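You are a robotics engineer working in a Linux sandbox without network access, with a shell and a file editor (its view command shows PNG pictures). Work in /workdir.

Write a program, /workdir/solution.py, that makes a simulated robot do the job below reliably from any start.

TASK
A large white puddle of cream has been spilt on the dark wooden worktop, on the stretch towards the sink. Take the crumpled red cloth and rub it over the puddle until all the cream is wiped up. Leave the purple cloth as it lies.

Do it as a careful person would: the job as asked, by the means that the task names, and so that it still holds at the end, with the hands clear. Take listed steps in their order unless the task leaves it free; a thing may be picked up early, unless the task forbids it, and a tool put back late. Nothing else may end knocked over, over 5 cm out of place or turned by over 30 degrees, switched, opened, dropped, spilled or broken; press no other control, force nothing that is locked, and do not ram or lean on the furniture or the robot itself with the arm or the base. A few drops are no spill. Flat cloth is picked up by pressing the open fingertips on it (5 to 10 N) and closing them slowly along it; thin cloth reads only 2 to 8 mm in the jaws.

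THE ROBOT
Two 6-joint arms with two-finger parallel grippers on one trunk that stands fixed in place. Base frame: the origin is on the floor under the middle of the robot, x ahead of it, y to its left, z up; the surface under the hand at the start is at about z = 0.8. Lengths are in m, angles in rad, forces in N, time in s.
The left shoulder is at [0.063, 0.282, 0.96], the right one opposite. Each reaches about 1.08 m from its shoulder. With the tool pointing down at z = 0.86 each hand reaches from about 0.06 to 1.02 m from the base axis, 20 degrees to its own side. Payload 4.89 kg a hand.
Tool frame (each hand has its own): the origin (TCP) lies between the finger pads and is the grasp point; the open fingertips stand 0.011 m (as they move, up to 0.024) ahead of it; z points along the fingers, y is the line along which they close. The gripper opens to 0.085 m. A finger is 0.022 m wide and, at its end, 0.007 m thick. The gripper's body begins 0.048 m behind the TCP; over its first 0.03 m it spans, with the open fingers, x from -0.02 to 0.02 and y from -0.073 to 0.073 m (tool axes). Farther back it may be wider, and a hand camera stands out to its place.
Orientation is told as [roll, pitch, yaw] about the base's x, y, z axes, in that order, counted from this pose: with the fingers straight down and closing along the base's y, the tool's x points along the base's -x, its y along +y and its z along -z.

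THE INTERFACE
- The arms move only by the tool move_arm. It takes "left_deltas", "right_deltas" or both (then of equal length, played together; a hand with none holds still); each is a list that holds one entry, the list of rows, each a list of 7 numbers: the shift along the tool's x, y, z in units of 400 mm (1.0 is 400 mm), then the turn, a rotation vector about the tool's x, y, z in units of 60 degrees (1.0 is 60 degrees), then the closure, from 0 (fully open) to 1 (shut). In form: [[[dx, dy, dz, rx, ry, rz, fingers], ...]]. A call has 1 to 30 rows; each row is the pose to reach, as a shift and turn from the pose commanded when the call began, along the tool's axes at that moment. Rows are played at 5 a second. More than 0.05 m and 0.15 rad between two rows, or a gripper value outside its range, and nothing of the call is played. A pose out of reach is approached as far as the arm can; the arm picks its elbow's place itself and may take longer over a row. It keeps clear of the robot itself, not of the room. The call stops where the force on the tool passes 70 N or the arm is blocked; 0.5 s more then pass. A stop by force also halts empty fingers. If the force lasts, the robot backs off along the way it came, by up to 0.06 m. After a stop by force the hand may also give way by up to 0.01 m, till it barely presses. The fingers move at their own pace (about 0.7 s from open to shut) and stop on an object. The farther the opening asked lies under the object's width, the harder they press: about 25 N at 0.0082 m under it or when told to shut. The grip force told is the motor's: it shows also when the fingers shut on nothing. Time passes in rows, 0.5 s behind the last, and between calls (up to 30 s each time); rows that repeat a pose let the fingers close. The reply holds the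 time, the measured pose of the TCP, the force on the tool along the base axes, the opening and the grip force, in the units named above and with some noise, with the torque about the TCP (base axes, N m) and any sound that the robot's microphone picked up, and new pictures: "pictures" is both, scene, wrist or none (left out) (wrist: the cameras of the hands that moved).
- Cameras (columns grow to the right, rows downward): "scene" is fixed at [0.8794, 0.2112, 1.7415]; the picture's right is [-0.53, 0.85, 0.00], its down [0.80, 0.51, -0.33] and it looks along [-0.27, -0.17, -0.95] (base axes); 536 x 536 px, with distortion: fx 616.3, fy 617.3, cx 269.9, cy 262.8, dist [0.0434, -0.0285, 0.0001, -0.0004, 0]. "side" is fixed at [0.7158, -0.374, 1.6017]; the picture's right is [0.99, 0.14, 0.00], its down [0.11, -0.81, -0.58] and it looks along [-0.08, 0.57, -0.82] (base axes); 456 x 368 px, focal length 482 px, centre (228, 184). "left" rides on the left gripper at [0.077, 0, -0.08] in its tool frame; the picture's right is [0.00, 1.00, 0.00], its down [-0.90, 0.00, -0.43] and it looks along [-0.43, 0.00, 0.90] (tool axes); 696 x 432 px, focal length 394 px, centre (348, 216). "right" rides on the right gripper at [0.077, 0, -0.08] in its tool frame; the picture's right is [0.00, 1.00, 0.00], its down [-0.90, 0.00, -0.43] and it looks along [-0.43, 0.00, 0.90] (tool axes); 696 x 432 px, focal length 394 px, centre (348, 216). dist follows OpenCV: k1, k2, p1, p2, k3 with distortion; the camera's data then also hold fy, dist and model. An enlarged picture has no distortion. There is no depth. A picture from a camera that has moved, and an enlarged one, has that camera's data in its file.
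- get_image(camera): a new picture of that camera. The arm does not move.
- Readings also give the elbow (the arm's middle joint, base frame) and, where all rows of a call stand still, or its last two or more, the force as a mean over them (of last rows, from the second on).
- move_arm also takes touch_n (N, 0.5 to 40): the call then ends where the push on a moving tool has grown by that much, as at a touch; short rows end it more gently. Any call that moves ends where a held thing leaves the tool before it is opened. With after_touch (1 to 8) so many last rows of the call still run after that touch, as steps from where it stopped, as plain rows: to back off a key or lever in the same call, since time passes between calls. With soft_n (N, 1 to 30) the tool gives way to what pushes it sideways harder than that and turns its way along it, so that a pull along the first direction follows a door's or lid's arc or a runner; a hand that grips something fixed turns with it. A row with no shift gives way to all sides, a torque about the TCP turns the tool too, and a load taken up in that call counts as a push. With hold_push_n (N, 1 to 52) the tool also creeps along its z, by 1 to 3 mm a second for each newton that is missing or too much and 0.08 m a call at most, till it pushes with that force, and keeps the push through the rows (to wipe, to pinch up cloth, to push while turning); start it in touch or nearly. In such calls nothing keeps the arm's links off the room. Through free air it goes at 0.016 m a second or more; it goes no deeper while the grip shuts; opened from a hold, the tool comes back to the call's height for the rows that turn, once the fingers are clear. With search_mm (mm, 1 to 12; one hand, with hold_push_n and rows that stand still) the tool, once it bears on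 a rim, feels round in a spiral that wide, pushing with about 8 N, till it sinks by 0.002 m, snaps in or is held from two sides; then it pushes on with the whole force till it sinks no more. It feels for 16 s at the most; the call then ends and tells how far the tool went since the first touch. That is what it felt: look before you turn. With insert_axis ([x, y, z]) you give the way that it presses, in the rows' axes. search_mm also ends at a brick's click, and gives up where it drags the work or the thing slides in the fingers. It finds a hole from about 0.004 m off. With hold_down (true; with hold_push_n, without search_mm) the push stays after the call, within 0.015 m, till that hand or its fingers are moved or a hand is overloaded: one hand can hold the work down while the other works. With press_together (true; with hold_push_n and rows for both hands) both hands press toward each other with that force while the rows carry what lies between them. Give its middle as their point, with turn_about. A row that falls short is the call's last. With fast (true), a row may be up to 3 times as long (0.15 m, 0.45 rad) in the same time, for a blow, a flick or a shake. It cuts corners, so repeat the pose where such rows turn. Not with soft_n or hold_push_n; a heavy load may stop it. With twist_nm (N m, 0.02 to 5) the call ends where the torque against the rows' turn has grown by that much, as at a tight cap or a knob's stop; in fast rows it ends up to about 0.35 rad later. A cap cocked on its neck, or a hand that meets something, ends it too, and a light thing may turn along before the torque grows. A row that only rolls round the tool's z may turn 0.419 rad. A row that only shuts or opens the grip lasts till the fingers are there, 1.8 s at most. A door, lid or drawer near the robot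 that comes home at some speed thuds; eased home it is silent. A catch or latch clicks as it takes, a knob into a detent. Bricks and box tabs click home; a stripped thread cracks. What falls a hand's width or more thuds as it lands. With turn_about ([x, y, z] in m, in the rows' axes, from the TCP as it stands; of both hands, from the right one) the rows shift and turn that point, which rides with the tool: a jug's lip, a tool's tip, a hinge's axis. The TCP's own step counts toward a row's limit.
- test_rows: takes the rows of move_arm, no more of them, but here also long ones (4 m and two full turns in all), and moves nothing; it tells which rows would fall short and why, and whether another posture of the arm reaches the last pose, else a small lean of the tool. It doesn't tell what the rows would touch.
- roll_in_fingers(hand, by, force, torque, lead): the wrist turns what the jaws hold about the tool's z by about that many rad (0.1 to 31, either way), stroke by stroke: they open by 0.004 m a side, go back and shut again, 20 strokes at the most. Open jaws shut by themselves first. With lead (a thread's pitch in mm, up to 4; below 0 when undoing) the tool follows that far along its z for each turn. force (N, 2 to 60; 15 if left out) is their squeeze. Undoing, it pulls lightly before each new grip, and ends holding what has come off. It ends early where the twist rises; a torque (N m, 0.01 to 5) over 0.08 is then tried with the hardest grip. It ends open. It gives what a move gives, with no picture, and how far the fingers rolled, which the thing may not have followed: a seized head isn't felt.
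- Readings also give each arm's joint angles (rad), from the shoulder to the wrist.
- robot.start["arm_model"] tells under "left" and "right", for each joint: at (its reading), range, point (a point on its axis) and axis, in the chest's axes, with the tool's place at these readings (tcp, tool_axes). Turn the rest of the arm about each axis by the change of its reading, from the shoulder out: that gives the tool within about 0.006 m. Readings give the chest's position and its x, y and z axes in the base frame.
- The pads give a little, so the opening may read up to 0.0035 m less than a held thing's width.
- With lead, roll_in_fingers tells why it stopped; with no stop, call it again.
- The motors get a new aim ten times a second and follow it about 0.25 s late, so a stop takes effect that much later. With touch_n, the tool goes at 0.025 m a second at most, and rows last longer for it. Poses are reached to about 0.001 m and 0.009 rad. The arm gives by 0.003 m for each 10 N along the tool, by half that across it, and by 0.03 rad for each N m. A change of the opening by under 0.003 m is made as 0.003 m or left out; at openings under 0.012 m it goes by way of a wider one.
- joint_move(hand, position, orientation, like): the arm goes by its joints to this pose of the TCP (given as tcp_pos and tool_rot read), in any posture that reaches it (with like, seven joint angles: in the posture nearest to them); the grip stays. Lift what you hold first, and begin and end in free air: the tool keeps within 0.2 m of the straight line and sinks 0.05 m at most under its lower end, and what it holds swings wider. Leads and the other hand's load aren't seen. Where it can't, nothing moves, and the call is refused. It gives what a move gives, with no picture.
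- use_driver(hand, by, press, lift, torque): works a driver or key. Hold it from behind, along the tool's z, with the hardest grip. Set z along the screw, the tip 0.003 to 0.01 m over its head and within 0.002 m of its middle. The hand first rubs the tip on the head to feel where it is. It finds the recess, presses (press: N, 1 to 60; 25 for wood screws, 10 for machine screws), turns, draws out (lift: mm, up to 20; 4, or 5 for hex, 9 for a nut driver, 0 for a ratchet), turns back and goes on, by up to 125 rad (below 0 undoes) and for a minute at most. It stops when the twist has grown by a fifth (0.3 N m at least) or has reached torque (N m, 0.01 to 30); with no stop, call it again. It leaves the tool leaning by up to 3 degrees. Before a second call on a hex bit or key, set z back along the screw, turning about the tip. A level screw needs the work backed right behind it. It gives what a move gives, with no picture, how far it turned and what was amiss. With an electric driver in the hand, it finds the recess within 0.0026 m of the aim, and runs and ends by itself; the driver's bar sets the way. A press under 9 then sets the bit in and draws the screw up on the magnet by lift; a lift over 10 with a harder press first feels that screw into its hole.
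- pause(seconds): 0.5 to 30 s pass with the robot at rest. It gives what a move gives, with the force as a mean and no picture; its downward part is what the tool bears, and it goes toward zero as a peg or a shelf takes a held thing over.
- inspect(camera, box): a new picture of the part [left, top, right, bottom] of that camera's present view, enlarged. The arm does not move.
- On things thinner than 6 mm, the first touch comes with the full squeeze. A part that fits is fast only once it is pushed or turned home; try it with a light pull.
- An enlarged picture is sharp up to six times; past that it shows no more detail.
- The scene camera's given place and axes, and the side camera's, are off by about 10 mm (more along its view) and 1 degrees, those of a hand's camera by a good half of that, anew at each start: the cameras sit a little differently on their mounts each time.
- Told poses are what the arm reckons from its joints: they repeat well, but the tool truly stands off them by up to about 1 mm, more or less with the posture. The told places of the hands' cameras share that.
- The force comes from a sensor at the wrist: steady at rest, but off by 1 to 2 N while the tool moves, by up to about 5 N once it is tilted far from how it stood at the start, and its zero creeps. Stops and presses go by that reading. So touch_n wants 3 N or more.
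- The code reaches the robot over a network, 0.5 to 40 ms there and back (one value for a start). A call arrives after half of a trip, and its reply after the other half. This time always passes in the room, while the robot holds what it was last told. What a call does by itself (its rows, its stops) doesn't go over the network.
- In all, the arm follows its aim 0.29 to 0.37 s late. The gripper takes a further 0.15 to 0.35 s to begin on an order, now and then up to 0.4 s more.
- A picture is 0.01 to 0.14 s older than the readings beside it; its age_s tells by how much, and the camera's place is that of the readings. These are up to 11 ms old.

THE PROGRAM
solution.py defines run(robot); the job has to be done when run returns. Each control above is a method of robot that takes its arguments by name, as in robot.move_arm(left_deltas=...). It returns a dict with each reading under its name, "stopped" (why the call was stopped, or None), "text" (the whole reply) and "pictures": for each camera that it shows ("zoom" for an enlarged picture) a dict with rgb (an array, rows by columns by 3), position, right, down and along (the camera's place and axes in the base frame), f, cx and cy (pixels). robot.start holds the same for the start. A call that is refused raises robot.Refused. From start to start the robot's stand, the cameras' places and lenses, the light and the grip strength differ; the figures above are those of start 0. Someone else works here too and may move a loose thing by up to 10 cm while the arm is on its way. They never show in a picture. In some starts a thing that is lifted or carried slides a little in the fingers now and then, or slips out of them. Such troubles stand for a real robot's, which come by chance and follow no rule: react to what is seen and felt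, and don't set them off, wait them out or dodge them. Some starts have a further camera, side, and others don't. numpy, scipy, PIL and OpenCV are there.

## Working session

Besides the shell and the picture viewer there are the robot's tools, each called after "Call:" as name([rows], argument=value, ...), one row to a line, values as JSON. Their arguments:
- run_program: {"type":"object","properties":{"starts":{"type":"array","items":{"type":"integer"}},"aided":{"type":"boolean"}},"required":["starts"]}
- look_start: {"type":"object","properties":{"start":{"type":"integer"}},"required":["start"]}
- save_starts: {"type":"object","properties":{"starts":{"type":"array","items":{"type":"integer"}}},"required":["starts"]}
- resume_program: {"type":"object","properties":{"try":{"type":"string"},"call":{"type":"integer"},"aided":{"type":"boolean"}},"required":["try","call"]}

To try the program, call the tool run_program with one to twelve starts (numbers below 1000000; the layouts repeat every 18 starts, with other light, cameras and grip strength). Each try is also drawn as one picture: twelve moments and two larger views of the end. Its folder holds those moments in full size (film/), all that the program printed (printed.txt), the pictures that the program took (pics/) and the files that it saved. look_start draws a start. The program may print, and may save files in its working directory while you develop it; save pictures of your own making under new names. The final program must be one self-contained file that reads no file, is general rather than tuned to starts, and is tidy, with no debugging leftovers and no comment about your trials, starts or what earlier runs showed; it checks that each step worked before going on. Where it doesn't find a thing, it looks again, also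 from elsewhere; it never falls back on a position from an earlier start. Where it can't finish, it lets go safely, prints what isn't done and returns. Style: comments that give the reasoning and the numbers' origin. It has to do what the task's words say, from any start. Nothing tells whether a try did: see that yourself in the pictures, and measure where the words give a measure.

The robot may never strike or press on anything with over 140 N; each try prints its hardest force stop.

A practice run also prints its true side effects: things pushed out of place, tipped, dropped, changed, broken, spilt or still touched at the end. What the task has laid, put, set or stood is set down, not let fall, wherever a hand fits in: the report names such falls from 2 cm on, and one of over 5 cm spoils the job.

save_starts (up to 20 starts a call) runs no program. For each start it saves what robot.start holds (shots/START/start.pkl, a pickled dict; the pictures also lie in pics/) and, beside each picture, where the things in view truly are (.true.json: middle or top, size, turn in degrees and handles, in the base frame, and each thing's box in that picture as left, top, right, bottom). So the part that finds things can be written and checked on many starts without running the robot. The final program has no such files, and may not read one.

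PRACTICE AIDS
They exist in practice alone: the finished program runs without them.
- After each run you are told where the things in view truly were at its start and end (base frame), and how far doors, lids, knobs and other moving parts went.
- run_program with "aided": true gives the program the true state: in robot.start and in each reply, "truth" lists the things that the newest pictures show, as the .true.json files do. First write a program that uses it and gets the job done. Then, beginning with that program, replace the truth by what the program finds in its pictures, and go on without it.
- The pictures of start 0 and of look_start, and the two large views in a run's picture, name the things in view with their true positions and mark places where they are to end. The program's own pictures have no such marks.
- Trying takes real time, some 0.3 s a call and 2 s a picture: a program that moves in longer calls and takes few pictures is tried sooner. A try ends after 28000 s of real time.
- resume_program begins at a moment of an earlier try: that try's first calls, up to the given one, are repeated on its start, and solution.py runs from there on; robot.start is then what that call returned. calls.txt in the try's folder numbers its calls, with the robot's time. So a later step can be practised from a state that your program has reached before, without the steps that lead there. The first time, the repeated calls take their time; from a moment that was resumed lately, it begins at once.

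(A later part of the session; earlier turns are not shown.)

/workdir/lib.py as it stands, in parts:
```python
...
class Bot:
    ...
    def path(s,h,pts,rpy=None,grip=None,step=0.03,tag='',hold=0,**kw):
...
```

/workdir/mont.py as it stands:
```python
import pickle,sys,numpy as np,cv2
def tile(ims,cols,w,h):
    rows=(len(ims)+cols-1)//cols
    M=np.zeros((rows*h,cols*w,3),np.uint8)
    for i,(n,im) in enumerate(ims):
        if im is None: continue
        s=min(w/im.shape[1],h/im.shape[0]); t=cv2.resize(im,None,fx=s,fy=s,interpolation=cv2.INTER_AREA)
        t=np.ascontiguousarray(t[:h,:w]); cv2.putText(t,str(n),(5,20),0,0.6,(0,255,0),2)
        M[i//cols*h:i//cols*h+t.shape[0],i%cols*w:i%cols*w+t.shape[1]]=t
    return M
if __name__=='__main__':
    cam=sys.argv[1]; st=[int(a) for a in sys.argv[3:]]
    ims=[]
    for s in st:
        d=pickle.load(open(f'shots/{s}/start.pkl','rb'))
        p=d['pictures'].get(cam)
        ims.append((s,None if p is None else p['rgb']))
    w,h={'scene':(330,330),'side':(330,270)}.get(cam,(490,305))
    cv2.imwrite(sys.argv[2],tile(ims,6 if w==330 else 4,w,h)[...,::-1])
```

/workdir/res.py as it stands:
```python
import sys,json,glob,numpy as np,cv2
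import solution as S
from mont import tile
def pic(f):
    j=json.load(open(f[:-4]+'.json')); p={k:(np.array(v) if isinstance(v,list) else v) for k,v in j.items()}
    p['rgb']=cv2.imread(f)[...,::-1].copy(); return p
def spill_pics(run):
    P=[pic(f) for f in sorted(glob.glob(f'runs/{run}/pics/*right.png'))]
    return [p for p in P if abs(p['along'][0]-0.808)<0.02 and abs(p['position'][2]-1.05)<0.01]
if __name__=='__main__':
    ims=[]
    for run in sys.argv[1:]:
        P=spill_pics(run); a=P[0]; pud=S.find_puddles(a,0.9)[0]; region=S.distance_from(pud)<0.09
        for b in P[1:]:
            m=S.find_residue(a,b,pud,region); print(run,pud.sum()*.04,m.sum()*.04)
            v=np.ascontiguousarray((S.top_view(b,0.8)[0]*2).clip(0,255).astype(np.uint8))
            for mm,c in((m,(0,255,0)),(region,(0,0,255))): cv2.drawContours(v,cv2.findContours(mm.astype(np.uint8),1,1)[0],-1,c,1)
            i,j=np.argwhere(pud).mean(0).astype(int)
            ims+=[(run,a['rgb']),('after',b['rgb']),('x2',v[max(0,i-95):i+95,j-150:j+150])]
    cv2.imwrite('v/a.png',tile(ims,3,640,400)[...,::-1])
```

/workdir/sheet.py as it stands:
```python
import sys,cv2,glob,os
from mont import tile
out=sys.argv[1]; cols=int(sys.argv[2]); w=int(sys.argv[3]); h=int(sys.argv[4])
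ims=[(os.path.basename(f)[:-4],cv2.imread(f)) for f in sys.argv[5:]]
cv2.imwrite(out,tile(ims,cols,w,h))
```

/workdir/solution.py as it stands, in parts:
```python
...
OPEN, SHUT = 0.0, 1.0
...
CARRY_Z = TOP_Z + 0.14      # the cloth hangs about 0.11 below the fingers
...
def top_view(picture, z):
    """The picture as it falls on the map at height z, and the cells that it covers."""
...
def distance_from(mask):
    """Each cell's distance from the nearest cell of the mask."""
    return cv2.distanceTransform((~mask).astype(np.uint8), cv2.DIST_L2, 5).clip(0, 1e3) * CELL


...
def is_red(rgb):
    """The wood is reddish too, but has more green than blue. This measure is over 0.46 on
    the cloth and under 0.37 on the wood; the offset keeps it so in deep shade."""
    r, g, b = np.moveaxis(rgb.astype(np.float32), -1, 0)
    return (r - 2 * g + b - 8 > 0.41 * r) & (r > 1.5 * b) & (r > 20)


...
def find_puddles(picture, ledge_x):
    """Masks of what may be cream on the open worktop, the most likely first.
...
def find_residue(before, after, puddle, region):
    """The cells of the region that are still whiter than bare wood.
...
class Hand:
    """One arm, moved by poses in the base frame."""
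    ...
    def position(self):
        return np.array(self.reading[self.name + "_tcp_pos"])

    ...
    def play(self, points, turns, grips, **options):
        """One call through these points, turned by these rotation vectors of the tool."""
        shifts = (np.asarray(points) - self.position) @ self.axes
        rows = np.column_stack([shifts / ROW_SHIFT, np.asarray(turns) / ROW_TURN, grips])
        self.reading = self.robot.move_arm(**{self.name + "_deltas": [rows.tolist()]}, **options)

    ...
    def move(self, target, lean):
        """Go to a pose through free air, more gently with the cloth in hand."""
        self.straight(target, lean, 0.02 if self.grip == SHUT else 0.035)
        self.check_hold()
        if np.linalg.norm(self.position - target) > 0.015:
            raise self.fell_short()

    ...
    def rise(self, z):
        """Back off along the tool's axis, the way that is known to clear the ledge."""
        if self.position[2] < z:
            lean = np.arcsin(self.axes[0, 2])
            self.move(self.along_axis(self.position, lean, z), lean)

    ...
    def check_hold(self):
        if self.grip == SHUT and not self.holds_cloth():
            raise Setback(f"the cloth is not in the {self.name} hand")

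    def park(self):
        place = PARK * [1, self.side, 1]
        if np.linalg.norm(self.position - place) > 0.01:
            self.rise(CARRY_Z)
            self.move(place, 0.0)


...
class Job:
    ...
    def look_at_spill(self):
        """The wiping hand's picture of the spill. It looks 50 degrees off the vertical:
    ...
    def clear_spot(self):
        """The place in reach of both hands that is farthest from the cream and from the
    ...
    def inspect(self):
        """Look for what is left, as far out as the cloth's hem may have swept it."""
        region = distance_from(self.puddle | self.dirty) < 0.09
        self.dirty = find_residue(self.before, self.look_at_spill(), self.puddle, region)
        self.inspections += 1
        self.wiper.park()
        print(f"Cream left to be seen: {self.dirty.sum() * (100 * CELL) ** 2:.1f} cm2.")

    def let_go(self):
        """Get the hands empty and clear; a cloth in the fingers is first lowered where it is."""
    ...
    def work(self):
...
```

View /workdir/v/b.png

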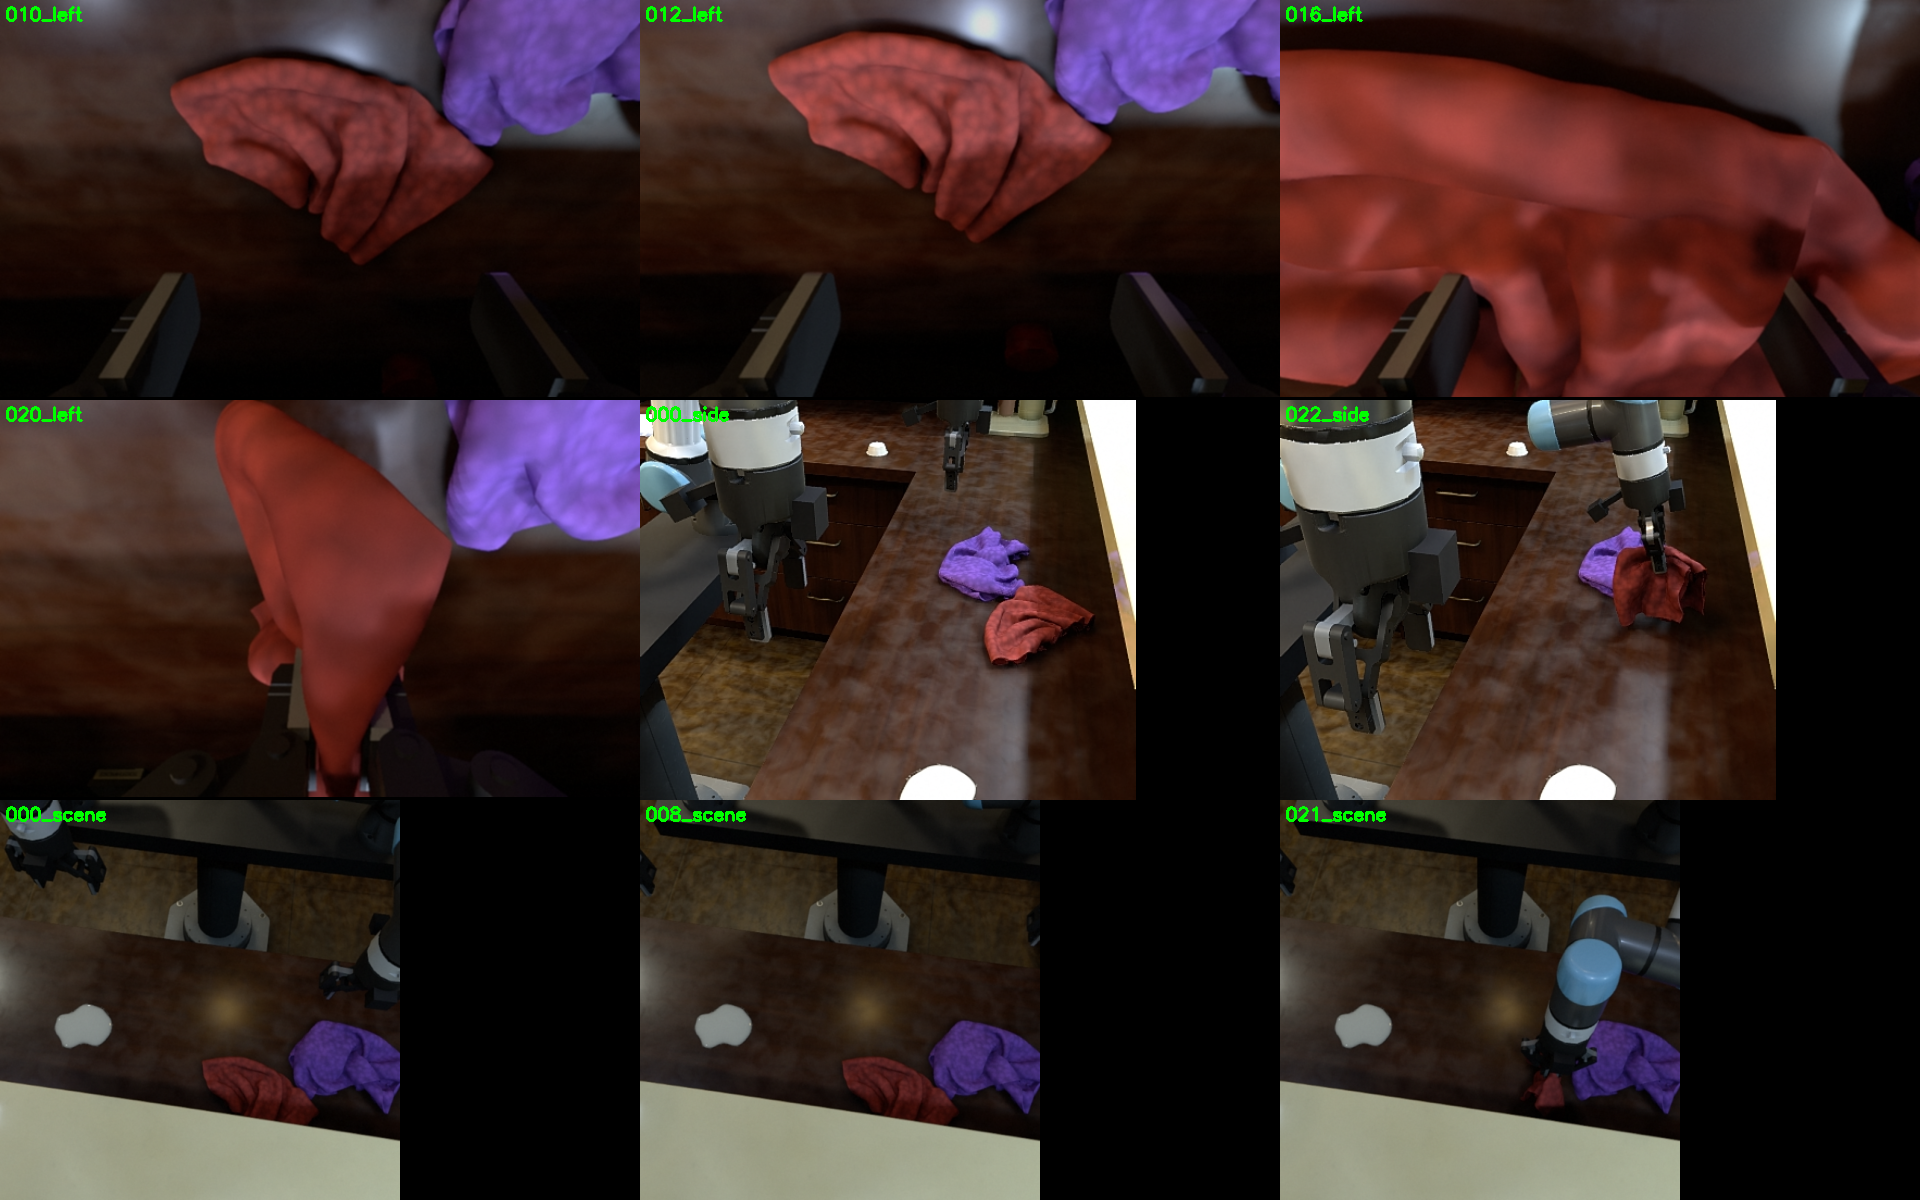

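Call:
run_program(starts=[103,104,105,106,107,108,109,110,111])

```text
start 103: the program ran to its end; ended at 123 s after 58 calls; force stops 0; side effects: none; picture: runs/013_start103/film.png
truly, at the start (base frame, m): red cleaning cloth middle [0.844, 0.209, 0.814], its own corners [[0.946, 0.236, 0.802], [0.865, 0.147, 0.805], [0.855, 0.146, 0.802], [0.941, 0.226, 0.802]], 29% lying open; purple cleaning cloth middle [0.743, 0.385, 0.815], its own corners [[0.83, 0.469, 0.81], [0.825, 0.317, 0.811], [0.824, 0.308, 0.802], [0.83, 0.468, 0.802]], 28% lying open
truly, at the end (base frame, m): red cleaning cloth middle [0.701, 0.063, 0.823], its own corners [[0.762, 0.147, 0.802], [0.716, 0.049, 0.802], [0.714, 0.064, 0.802], [0.738, 0.097, 0.803]], 17% lying open; purple cleaning cloth middle [0.743, 0.385, 0.815], its own corners [[0.83, 0.469, 0.81], [0.828, 0.298, 0.802], [0.827, 0.291, 0.802], [0.83, 0.468, 0.802]], 28% lying open
The left hand holds the cloth, 10 mm thick.
The right hand holds the cloth, 14 mm thick.
Cream left to be seen: 0.0 cm2.
Done: the cream is wiped up and the red cloth lies on the worktop.

start 104: the program ran to its end; ended at 122 s after 60 calls; force stops 0; side effects: none; picture: runs/013_start104/film.png
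truly, at the start (base frame, m): red cleaning cloth middle [0.844, 0.209, 0.814], its own corners [[0.946, 0.236, 0.802], [0.865, 0.147, 0.805], [0.855, 0.146, 0.802], [0.941, 0.226, 0.802]], 29% lying open; purple cleaning cloth middle [0.743, 0.385, 0.815], its own corners [[0.83, 0.469, 0.81], [0.825, 0.317, 0.811], [0.824, 0.308, 0.802], [0.83, 0.468, 0.802]], 28% lying open
truly, at the end (base frame, m): red cleaning cloth middle [0.698, 0.068, 0.827], its own corners [[0.75, 0.081, 0.802], [0.726, 0.033, 0.802], [0.728, 0.051, 0.804], [0.752, 0.036, 0.802]], 15% lying open; purple cleaning cloth middle [0.743, 0.385, 0.815], its own corners [[0.83, 0.469, 0.81], [0.825, 0.317, 0.811], [0.824, 0.308, 0.802], [0.83, 0.468, 0.802]], 28% lying open
The left hand holds the cloth, 13 mm thick.
The right hand holds the cloth, 18 mm thick.
Cream left to be seen: 0.0 cm2.
Done: the cream is wiped up and the red cloth lies on the worktop.

start 105: the program ran to its end; ended at 123 s after 58 calls; force stops 0; side effects: none; picture: runs/013_start105/film.png
truly, at the start (base frame, m): red cleaning cloth middle [0.844, 0.209, 0.814], its own corners [[0.946, 0.236, 0.802], [0.865, 0.147, 0.805], [0.855, 0.146, 0.802], [0.941, 0.226, 0.802]], 29% lying open; purple cleaning cloth middle [0.743, 0.385, 0.815], its own corners [[0.83, 0.469, 0.81], [0.825, 0.317, 0.811], [0.824, 0.308, 0.802], [0.83, 0.468, 0.802]], 28% lying open
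truly, at the end (base frame, m): red cleaning cloth middle [0.695, 0.067, 0.824], its own corners [[0.721, 0.126, 0.802], [0.726, 0.037, 0.801], [0.679, 0.066, 0.802], [0.73, 0.104, 0.802]], 16% lying open; purple cleaning cloth middle [0.743, 0.385, 0.815], its own corners [[0.83, 0.469, 0.81], [0.829, 0.301, 0.803], [0.827, 0.295, 0.802], [0.83, 0.468, 0.802]], 28% lying open
The left hand holds the cloth, 14 mm thick.
The right hand holds the cloth, 15 mm thick.
Cream left to be seen: 0.0 cm2.
Done: the cream is wiped up and the red cloth lies on the worktop.

start 106: the program ran to its end; ended at 124 s after 62 calls; force stops 0; side effects: none; picture: runs/013_start106/film.png
truly, at the start (base frame, m): red cleaning cloth middle [0.844, 0.209, 0.814], its own corners [[0.946, 0.236, 0.802], [0.865, 0.147, 0.805], [0.855, 0.146, 0.802], [0.941, 0.226, 0.802]], 29% lying open; purple cleaning cloth middle [0.743, 0.385, 0.815], its own corners [[0.83, 0.469, 0.81], [0.825, 0.317, 0.811], [0.824, 0.308, 0.802], [0.83, 0.468, 0.802]], 28% lying open
truly, at the end (base frame, m): red cleaning cloth middle [0.703, 0.055, 0.825], its own corners [[0.757, 0.122, 0.802], [0.711, 0.026, 0.814], [0.688, 0.025, 0.802], [0.734, 0.102, 0.802]], 18% lying open; purple cleaning cloth middle [0.743, 0.385, 0.815], its own corners [[0.83, 0.469, 0.81], [0.825, 0.317, 0.811], [0.824, 0.308, 0.802], [0.83, 0.468, 0.802]], 28% lying open
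The left hand holds the cloth, 12 mm thick.
The right hand holds the cloth, 14 mm thick.
Cream left to be seen: 0.0 cm2.
Done: the cream is wiped up and the red cloth lies on the worktop.

start 107: the program ran to its end; ended at 124 s after 58 calls; force stops 0; side effects: none; picture: runs/013_start107/film.png
truly, at the start (base frame, m): red cleaning cloth middle [0.844, 0.209, 0.814], its own corners [[0.946, 0.236, 0.802], [0.865, 0.147, 0.805], [0.855, 0.146, 0.802], [0.941, 0.226, 0.802]], 29% lying open; purple cleaning cloth middle [0.743, 0.385, 0.815], its own corners [[0.83, 0.469, 0.81], [0.825, 0.317, 0.811], [0.824, 0.308, 0.802], [0.83, 0.468, 0.802]], 28% lying open
truly, at the end (base frame, m): red cleaning cloth middle [0.698, 0.056, 0.823], its own corners [[0.729, 0.099, 0.802], [0.725, 0.024, 0.802], [0.734, 0.059, 0.802], [0.739, 0.07, 0.802]], 16% lying open; purple cleaning cloth middle [0.743, 0.385, 0.815], its own corners [[0.83, 0.469, 0.81], [0.825, 0.317, 0.811], [0.824, 0.308, 0.802], [0.83, 0.468, 0.802]], 28% lying open
The left hand holds the cloth, 13 mm thick.
The right hand holds the cloth, 18 mm thick.
Cream left to be seen: 0.0 cm2.
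Done: the cream is wiped up and the red cloth lies on the worktop.

start 108: the program ran to its end; ended at 122 s after 58 calls; force stops 0; side effects: none; picture: runs/013_start108/film.png
truly, at the start (base frame, m): red cleaning cloth middle [0.844, 0.259, 0.814], its own corners [[0.946, 0.286, 0.802], [0.865, 0.197, 0.805], [0.855, 0.196, 0.802], [0.941, 0.276, 0.802]], 29% lying open; purple cleaning cloth middle [0.743, 0.435, 0.815], its own corners [[0.83, 0.519, 0.81], [0.825, 0.367, 0.811], [0.824, 0.358, 0.802], [0.83, 0.518, 0.802]], 28% lying open
truly, at the end (base frame, m): red cleaning cloth middle [0.701, 0.122, 0.827], its own corners [[0.769, 0.199, 0.802], [0.717, 0.083, 0.802], [0.718, 0.087, 0.805], [0.719, 0.171, 0.802]], 15% lying open; purple cleaning cloth middle [0.743, 0.435, 0.815], its own corners [[0.83, 0.519, 0.81], [0.829, 0.349, 0.803], [0.827, 0.342, 0.802], [0.83, 0.518, 0.802]], 28% lying open
The left hand holds the cloth, 12 mm thick.
The right hand holds the cloth, 13 mm thick.
Cream left to be seen: 0.0 cm2.
Done: the cream is wiped up and the red cloth lies on the worktop.

start 109: the program ran to its end; ended at 120 s after 58 calls; force stops 0; side effects: none; picture: runs/013_start109/film.png
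truly, at the start (base frame, m): red cleaning cloth middle [0.794, 0.159, 0.814], its own corners [[0.896, 0.187, 0.802], [0.815, 0.097, 0.805], [0.805, 0.096, 0.802], [0.891, 0.176, 0.802]], 29% lying open; purple cleaning cloth middle [0.693, 0.335, 0.815], its own corners [[0.78, 0.419, 0.81], [0.775, 0.267, 0.811], [0.773, 0.258, 0.802], [0.78, 0.418, 0.802]], 28% lying open
truly, at the end (base frame, m): red cleaning cloth middle [0.746, 0.016, 0.826], its own corners [[0.758, 0.049, 0.802], [0.771, -0.046, 0.802], [0.79, -0.008, 0.802], [0.788, 0.034, 0.801]], 15% lying open; purple cleaning cloth middle [0.693, 0.335, 0.815], its own corners [[0.78, 0.419, 0.81], [0.779, 0.251, 0.802], [0.777, 0.243, 0.802], [0.78, 0.418, 0.802]], 28% lying open
The left hand holds the cloth, 14 mm thick.
The right hand holds the cloth, 16 mm thick.
Cream left to be seen: 0.0 cm2.
Done: the cream is wiped up and the red cloth lies on the worktop.

start 110: the program ran to its end; ended at 122 s after 60 calls; force stops 0; side effects: none; picture: runs/013_start110/film.png
truly, at the start (base frame, m): red cleaning cloth middle [0.844, 0.209, 0.814], its own corners [[0.946, 0.236, 0.802], [0.865, 0.147, 0.805], [0.855, 0.146, 0.802], [0.941, 0.226, 0.802]], 29% lying open; purple cleaning cloth middle [0.743, 0.385, 0.815], its own corners [[0.83, 0.469, 0.81], [0.825, 0.317, 0.811], [0.824, 0.308, 0.802], [0.83, 0.468, 0.802]], 28% lying open
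truly, at the end (base frame, m): red cleaning cloth middle [0.711, 0.067, 0.824], its own corners [[0.719, 0.13, 0.802], [0.729, 0.015, 0.807], [0.726, 0.039, 0.802], [0.748, 0.099, 0.802]], 16% lying open; purple cleaning cloth middle [0.743, 0.385, 0.815], its own corners [[0.83, 0.469, 0.81], [0.829, 0.304, 0.803], [0.827, 0.296, 0.802], [0.83, 0.468, 0.802]], 28% lying open
The left hand holds the cloth, 14 mm thick.
The right hand holds the cloth, 13 mm thick.
Cream left to be seen: 0.0 cm2.
Done: the cream is wiped up and the red cloth lies on the worktop.

start 111: the program ran to its end; ended at 121 s after 58 calls; force stops 0; side effects: none; picture: runs/013_start111/film.png
truly, at the start (base frame, m): red cleaning cloth middle [0.844, 0.259, 0.814], its own corners [[0.946, 0.286, 0.802], [0.865, 0.197, 0.805], [0.855, 0.196, 0.802], [0.941, 0.276, 0.802]], 29% lying open; purple cleaning cloth middle [0.743, 0.435, 0.815], its own corners [[0.83, 0.519, 0.81], [0.825, 0.367, 0.811], [0.824, 0.358, 0.802], [0.83, 0.518, 0.802]], 28% lying open
truly, at the end (base frame, m): red cleaning cloth middle [0.7, 0.11, 0.822], its own corners [[0.724, 0.166, 0.802], [0.718, 0.071, 0.802], [0.721, 0.092, 0.802], [0.739, 0.134, 0.802]], 16% lying open; purple cleaning cloth middle [0.743, 0.435, 0.815], its own corners [[0.83, 0.519, 0.81], [0.829, 0.353, 0.803], [0.827, 0.345, 0.802], [0.83, 0.518, 0.802]], 28% lying open
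The left hand holds the cloth, 14 mm thick.
The right hand holds the cloth, 17 mm thick.
Cream left to be seen: 0.0 cm2.
Done: the cream is wiped up and the red cloth lies on the worktop.
```

```bash
cd /workdir && cat > ends.py <<'EOF'
import sys,glob,numpy as np,cv2
import solution as S
from res import spill_pics
from mont import tile
ims=[]
for run in sys.argv[1:]:
    P=spill_pics(run); a,b=P[0],P[-1]
    pud=S.find_puddles(a,0.9)[0]; region=S.distance_from(pud)<0.09
    m=S.find_residue(a,b,pud,region)
    v=S.top_view(b,0.8)[0]; w=S.top_view(a,0.8)[0]
    use=region&(S.distance_from(S.is_red(v))>0.01)
    print(run,'puddle cm2 %.0f left %.1f | blue of cream %.0f, brightest blue after %.0f'%(pud.sum()*.04,m.sum()*.04,np.median(w[pud][:,2]),v[use][:,2].max()))
    ims+=[(run+' after',(b['rgb'].astype(np.float32)*1.6).clip(0,255).astype(np.uint8)),('end',cv2.imread(sorted(glob.glob(f'runs/{run}/film/*.png'))[-1])[...,::-1].copy())]
cv2.imwrite('v/a.png',tile(ims,4,480,330)[...,::-1])
EOF
python3 ends.py $(ls runs | grep ^013)
```

```text
013_start103 puddle cm2 84 left 0.0 | blue of cream 220, brightest blue after 53
013_start104 puddle cm2 87 left 0.0 | blue of cream 203, brightest blue after 52
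013_start105 puddle cm2 86 left 0.0 | blue of cream 221, brightest blue after 70
013_start106 puddle cm2 80 left 0.0 | blue of cream 217, brightest blue after 63
013_start107 puddle cm2 91 left 0.0 | blue of cream 249, brightest blue after 59
013_start108 puddle cm2 91 left 0.0 | blue of cream 247, brightest blue after 65
013_start109 puddle cm2 90 left 0.0 | blue of cream 213, brightest blue after 56
013_start110 puddle cm2 90 left 0.0 | blue of cream 252, brightest blue after 86
013_start111 puddle cm2 85 left 0.0 | blue of cream 235, brightest blue after 59
```

View /workdir/v/a.png

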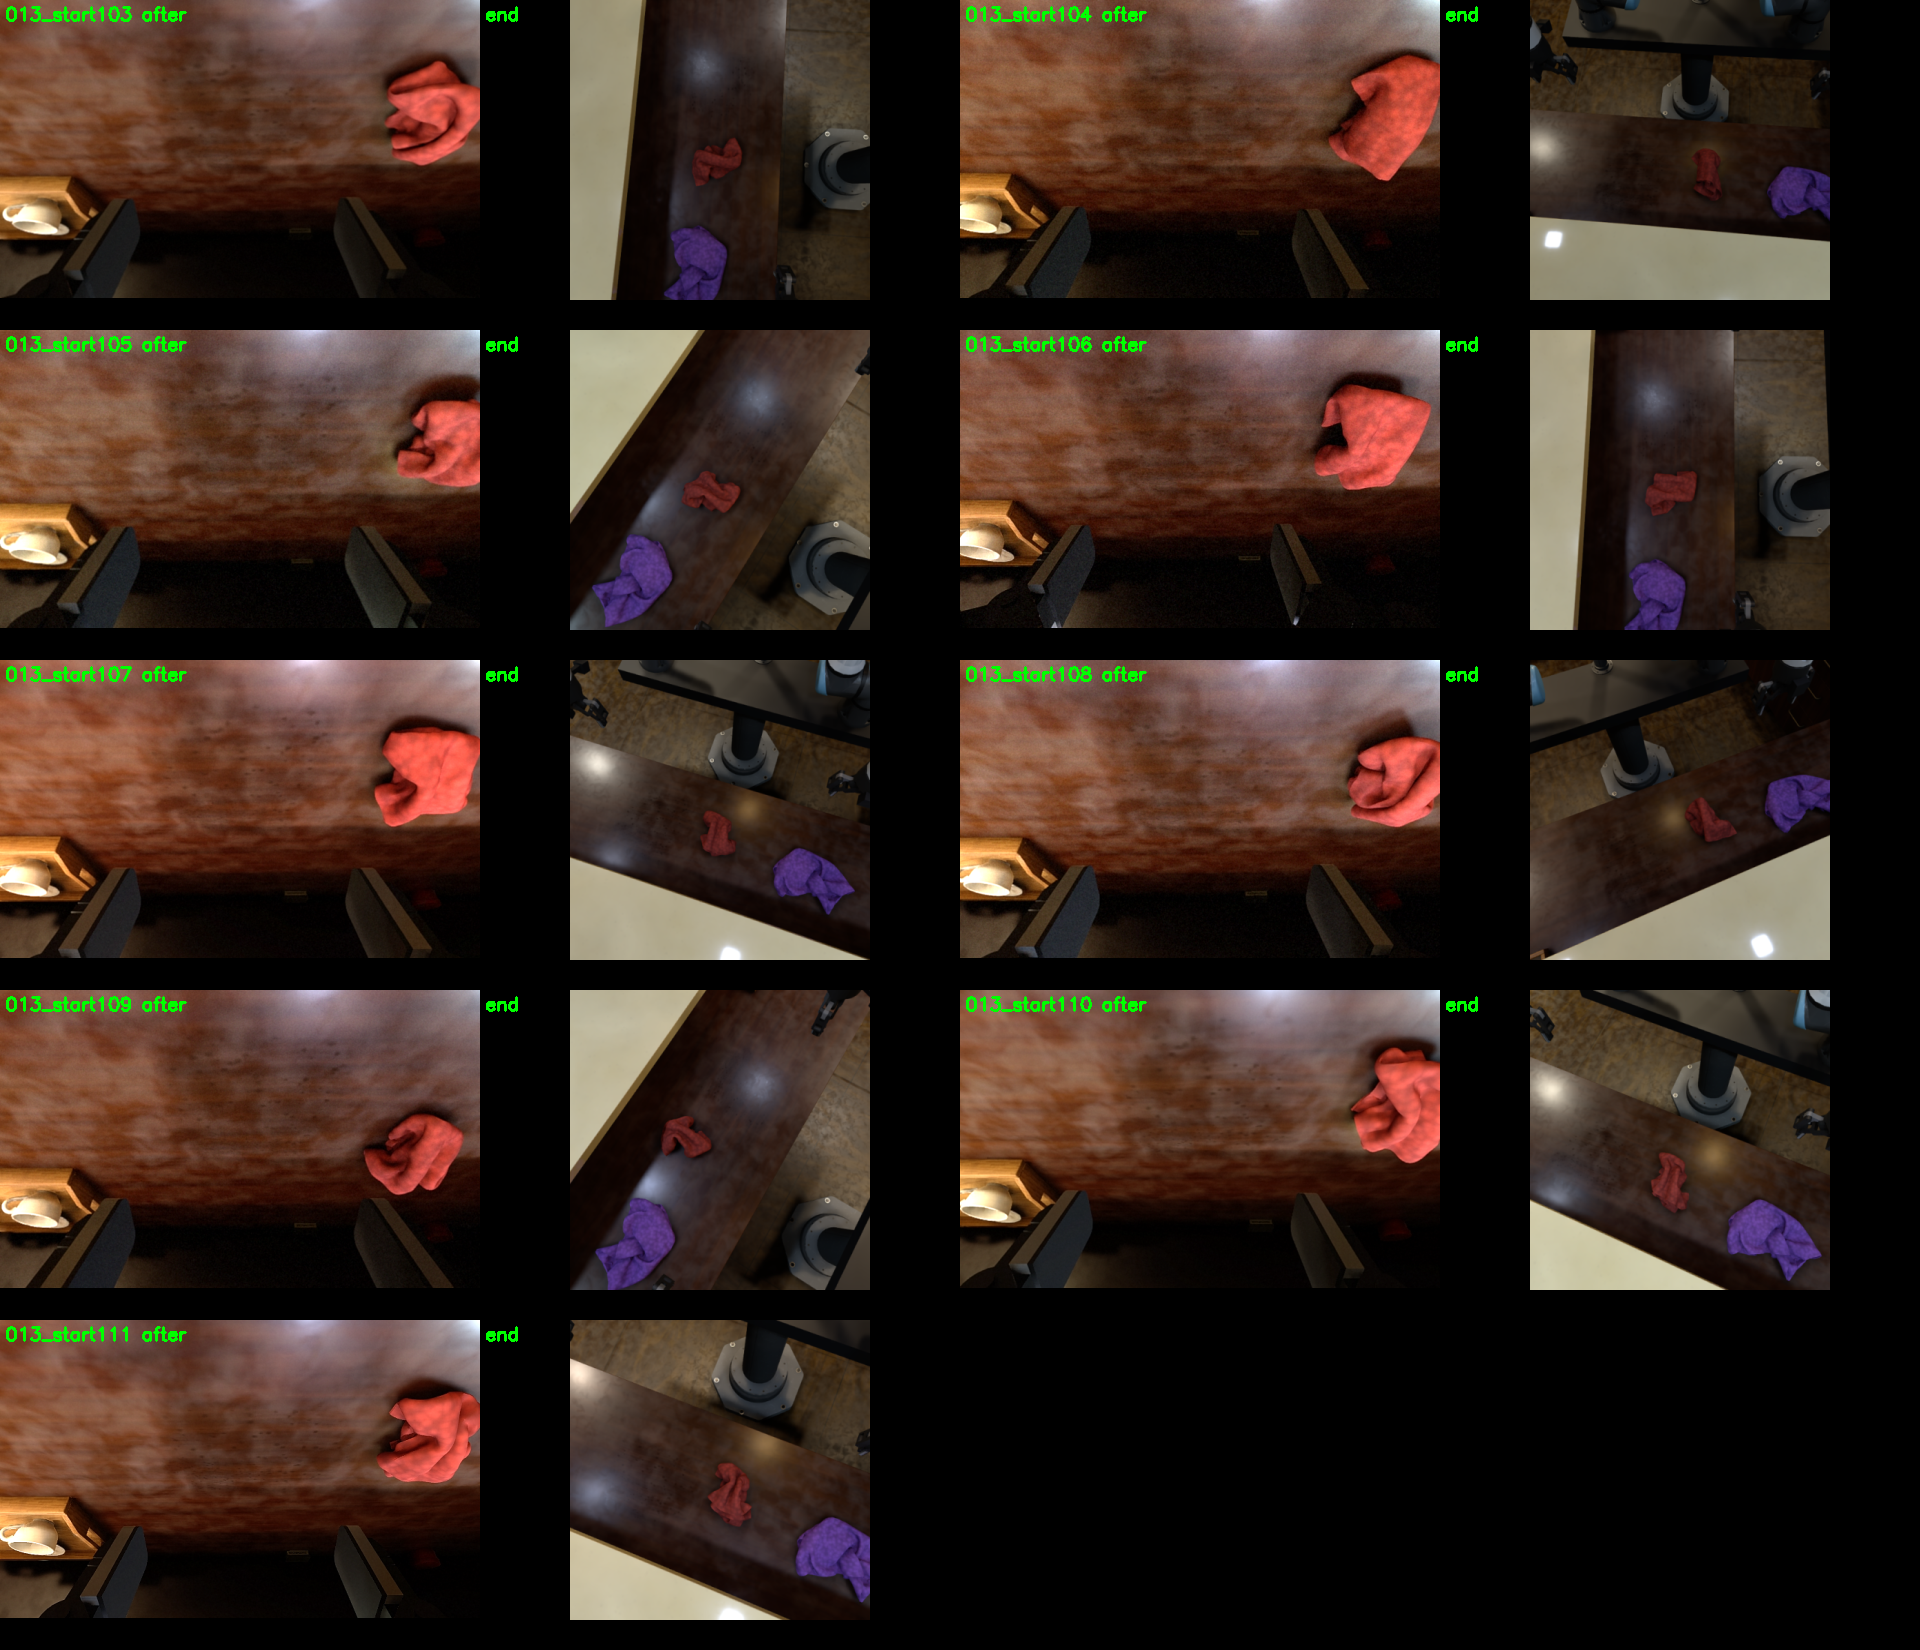

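```bash
cd /workdir && P=runs/013_start106/pics && ls $P | grep png | tr '\n' ' ' && python3 sheet.py v/b.png 3 640 400 $(ls $P/*right.png) $(ls $P/*side.png 2>/dev/null | tail -1); cat runs/013_start106/calls.txt | tr '\n' ';'
```

```text
000_left.png 000_right.png 000_scene.png 000_side.png 003_scene.png 004_scene.png 006_right.png 008_scene.png 010_left.png 012_left.png 016_left.png 020_left.png 021_scene.png 022_side.png 031_left.png 033_scene.png 035_right.png 037_right.png 041_right.png 045_right.png 050_right.png 063_scene.png 064_side.png 073_right.png 076_right.png 1 1.7 s move_arm;2 3.2 s move_arm;3 3.2 s get_image;4 3.3 s get_image;5 5.5 s move_arm;6 5.5 s get_image;7 7.6 s move_arm;8 7.6 s get_image;9 10.2 s move_arm;10 10.2 s get_image;11 11.2 s move_arm;12 11.2 s get_image;13 12.7 s move_arm;14 16.3 s move_arm;15 16.3 s get_image;16 23.8 s move_arm;17 25.7 s move_arm;18 25.7 s get_image;19 25.7 s get_image;20 25.8 s get_image;21 26.7 s move_arm;22 29.4 s move_arm;23 30.9 s move_arm;24 33.5 s move_arm;25 37.2 s move_arm;26 38.9 s move_arm;27 38.9 s get_image;28 41.6 s move_arm;29 41.6 s get_image;30 45.1 s move_arm;31 45.1 s get_image;32 46.1 s move_arm;33 46.1 s get_image;34 47.6 s move_arm;35 50.7 s move_arm;36 50.7 s get_image;37 58.0 s move_arm;38 59.9 s move_arm;39 59.9 s get_image;40 62.6 s move_arm;41 64.1 s move_arm;42 66.7 s move_arm;43 66.7 s get_image;44 72.6 s move_arm;45 78.5 s move_arm;46 84.4 s move_arm;47 90.3 s move_arm;48 96.2 s move_arm;49 102.1 s move_arm;50 102.1 s get_image;51 102.1 s get_image;52 104.1 s move_arm;53 107.3 s move_arm;54 108.8 s move_arm;55 111.0 s move_arm;56 114.5 s move_arm;57 116.2 s move_arm;58 116.2 s get_image;59 119.5 s move_arm;60 121.6 s move_arm;61 121.7 s get_image;62 123.8 s move_arm;
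```

View /workdir/v/b.png

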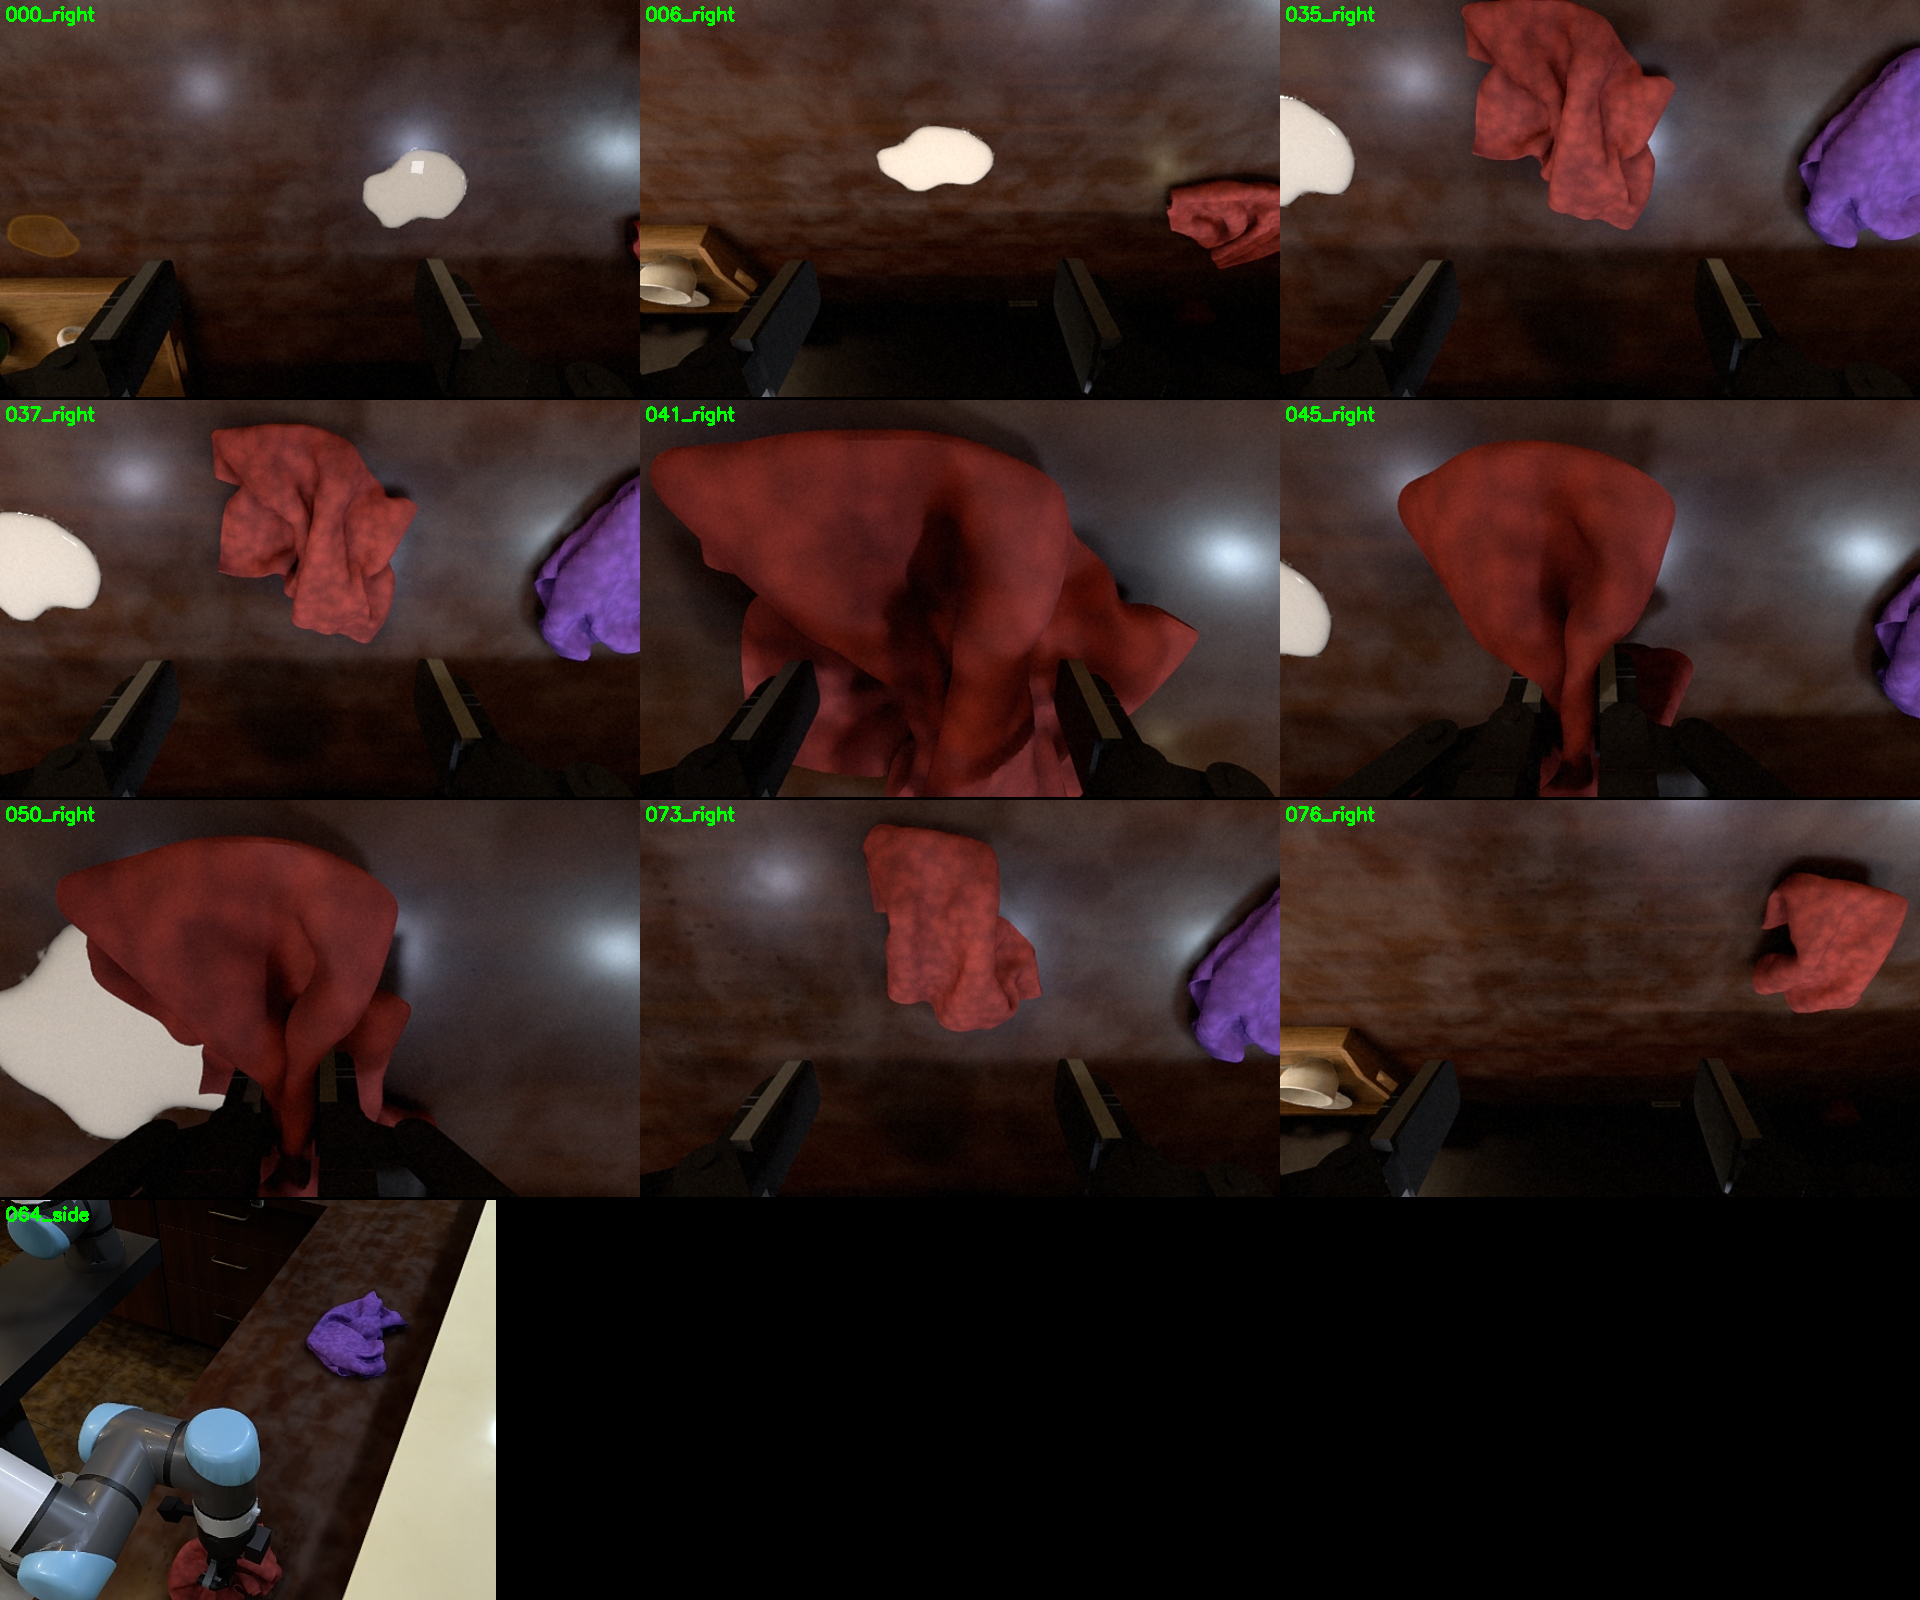

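View /workdir/runs/013_start106/film.png

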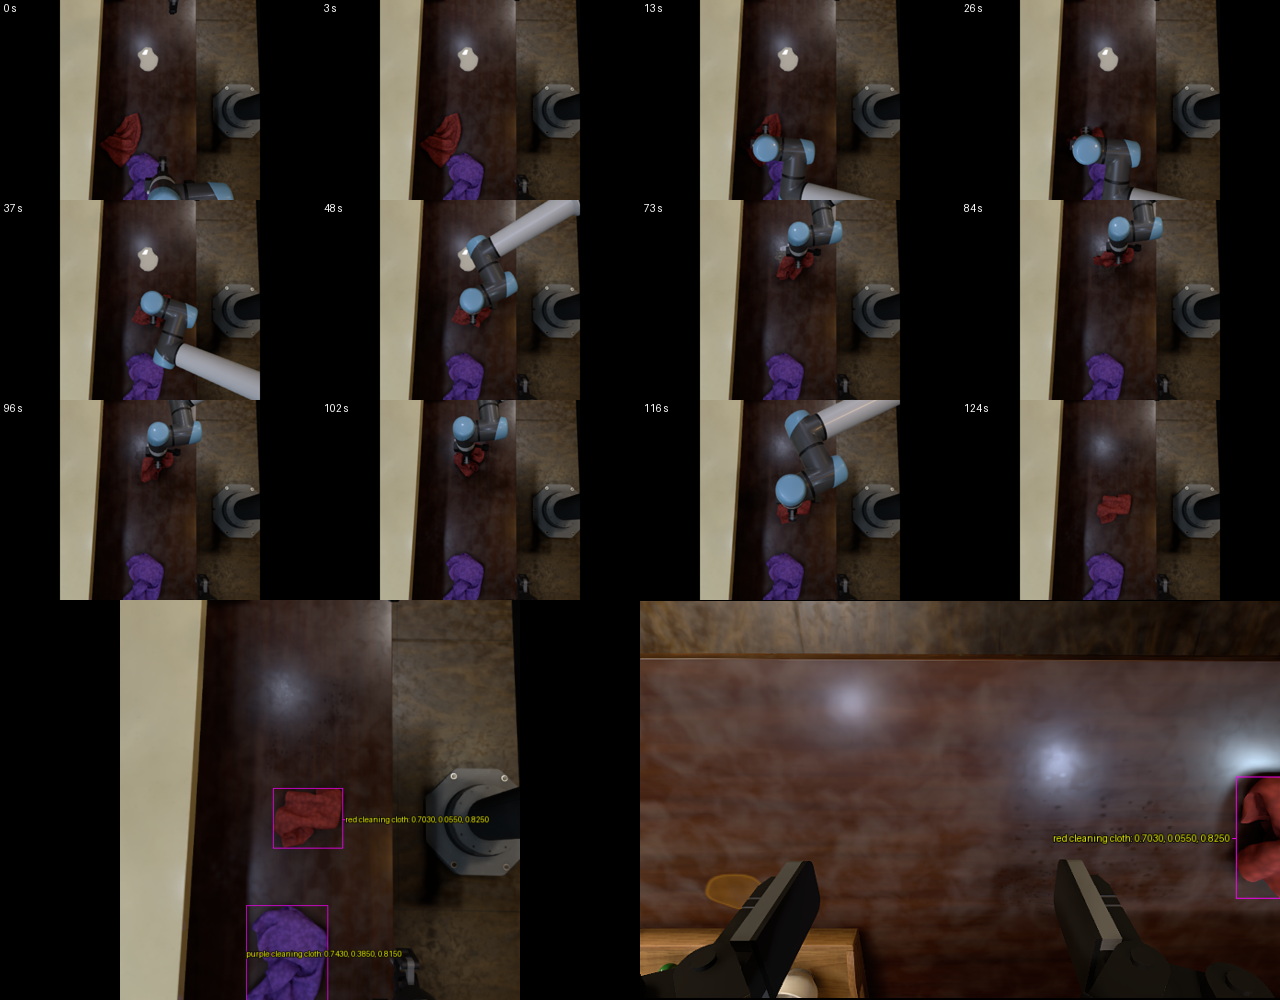

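```bash
cd /workdir && cat > t2.py <<'EOF'


# ---- practice harness: drops the cloth on purpose ----
def _drop(hand, lift=False):
    print("   [harness] dropping from", hand.name, hand.position.round(3), "t", hand.reading["clock"])
    p = hand.position
    hand.play([p] * 6, np.zeros((6, 3)), [OPEN] * 6)
    if lift:
        pts = p + np.linspace(0.02, 0.1, 5)[:, None] * [0, 0, 1]
        hand.play(pts, np.zeros((5, 3)), [OPEN] * 5)
    hand.play([hand.position] * 6, np.zeros((6, 3)), [SHUT] * 6)
    hand.check_hold()
    print("   [harness] still held", hand.opening)

_todo = {"lift", "carry", "over", "rub", "back"}
def _once(k):
    if k in _todo:
        _todo.discard(k); return True
_take, _lay, _rub, _td = Job.take_cloth, Job.lay_down, Hand.rub, Hand.touch_down
def take(self, hand, aim):
    _take(self, hand, aim)
    if _once("lift"): _drop(hand)
def lay(self, hand):
    if hand is self.helper and _once("carry"):
        spot = self.clear_spot()
        hand.move([*(0.5 * spot + 0.5 * hand.position[:2]), CARRY_Z], 0.1); _drop(hand)
    if hand is self.wiper and _once("back"):
        hand.rise(CARRY_Z); _drop(hand)
    _lay(self, hand)
def rub(self, path):
    if _once("rub"):
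        _rub(self, path[:14]); _drop(self, lift=True)
    _rub(self, path)
def td(self, xy, lean):
    if self.name == "right" and self.grip == SHUT and _once("over"): _drop(self)
    _td(self, xy, lean)
Job.take_cloth, Job.lay_down, Hand.rub, Hand.touch_down = take, lay, rub, td

def run(robot):
    job = Job(robot)
    try:
        job.work()
        print("Done")
    except (GiveUp, robot.Refused) as reason:
        job.let_go()
        print(f"Not done: {reason}.")
        return
    job.look_at_spill()
    for k in range(4):
        robot.inspect(camera="right", box=[200, 60, 520, 260])
        robot.pause(seconds=20)
    job.wiper.park()
EOF
cat sol_v2.py t2.py > solution.py && python3 -c "import solution"
```

```text
(no output)
```

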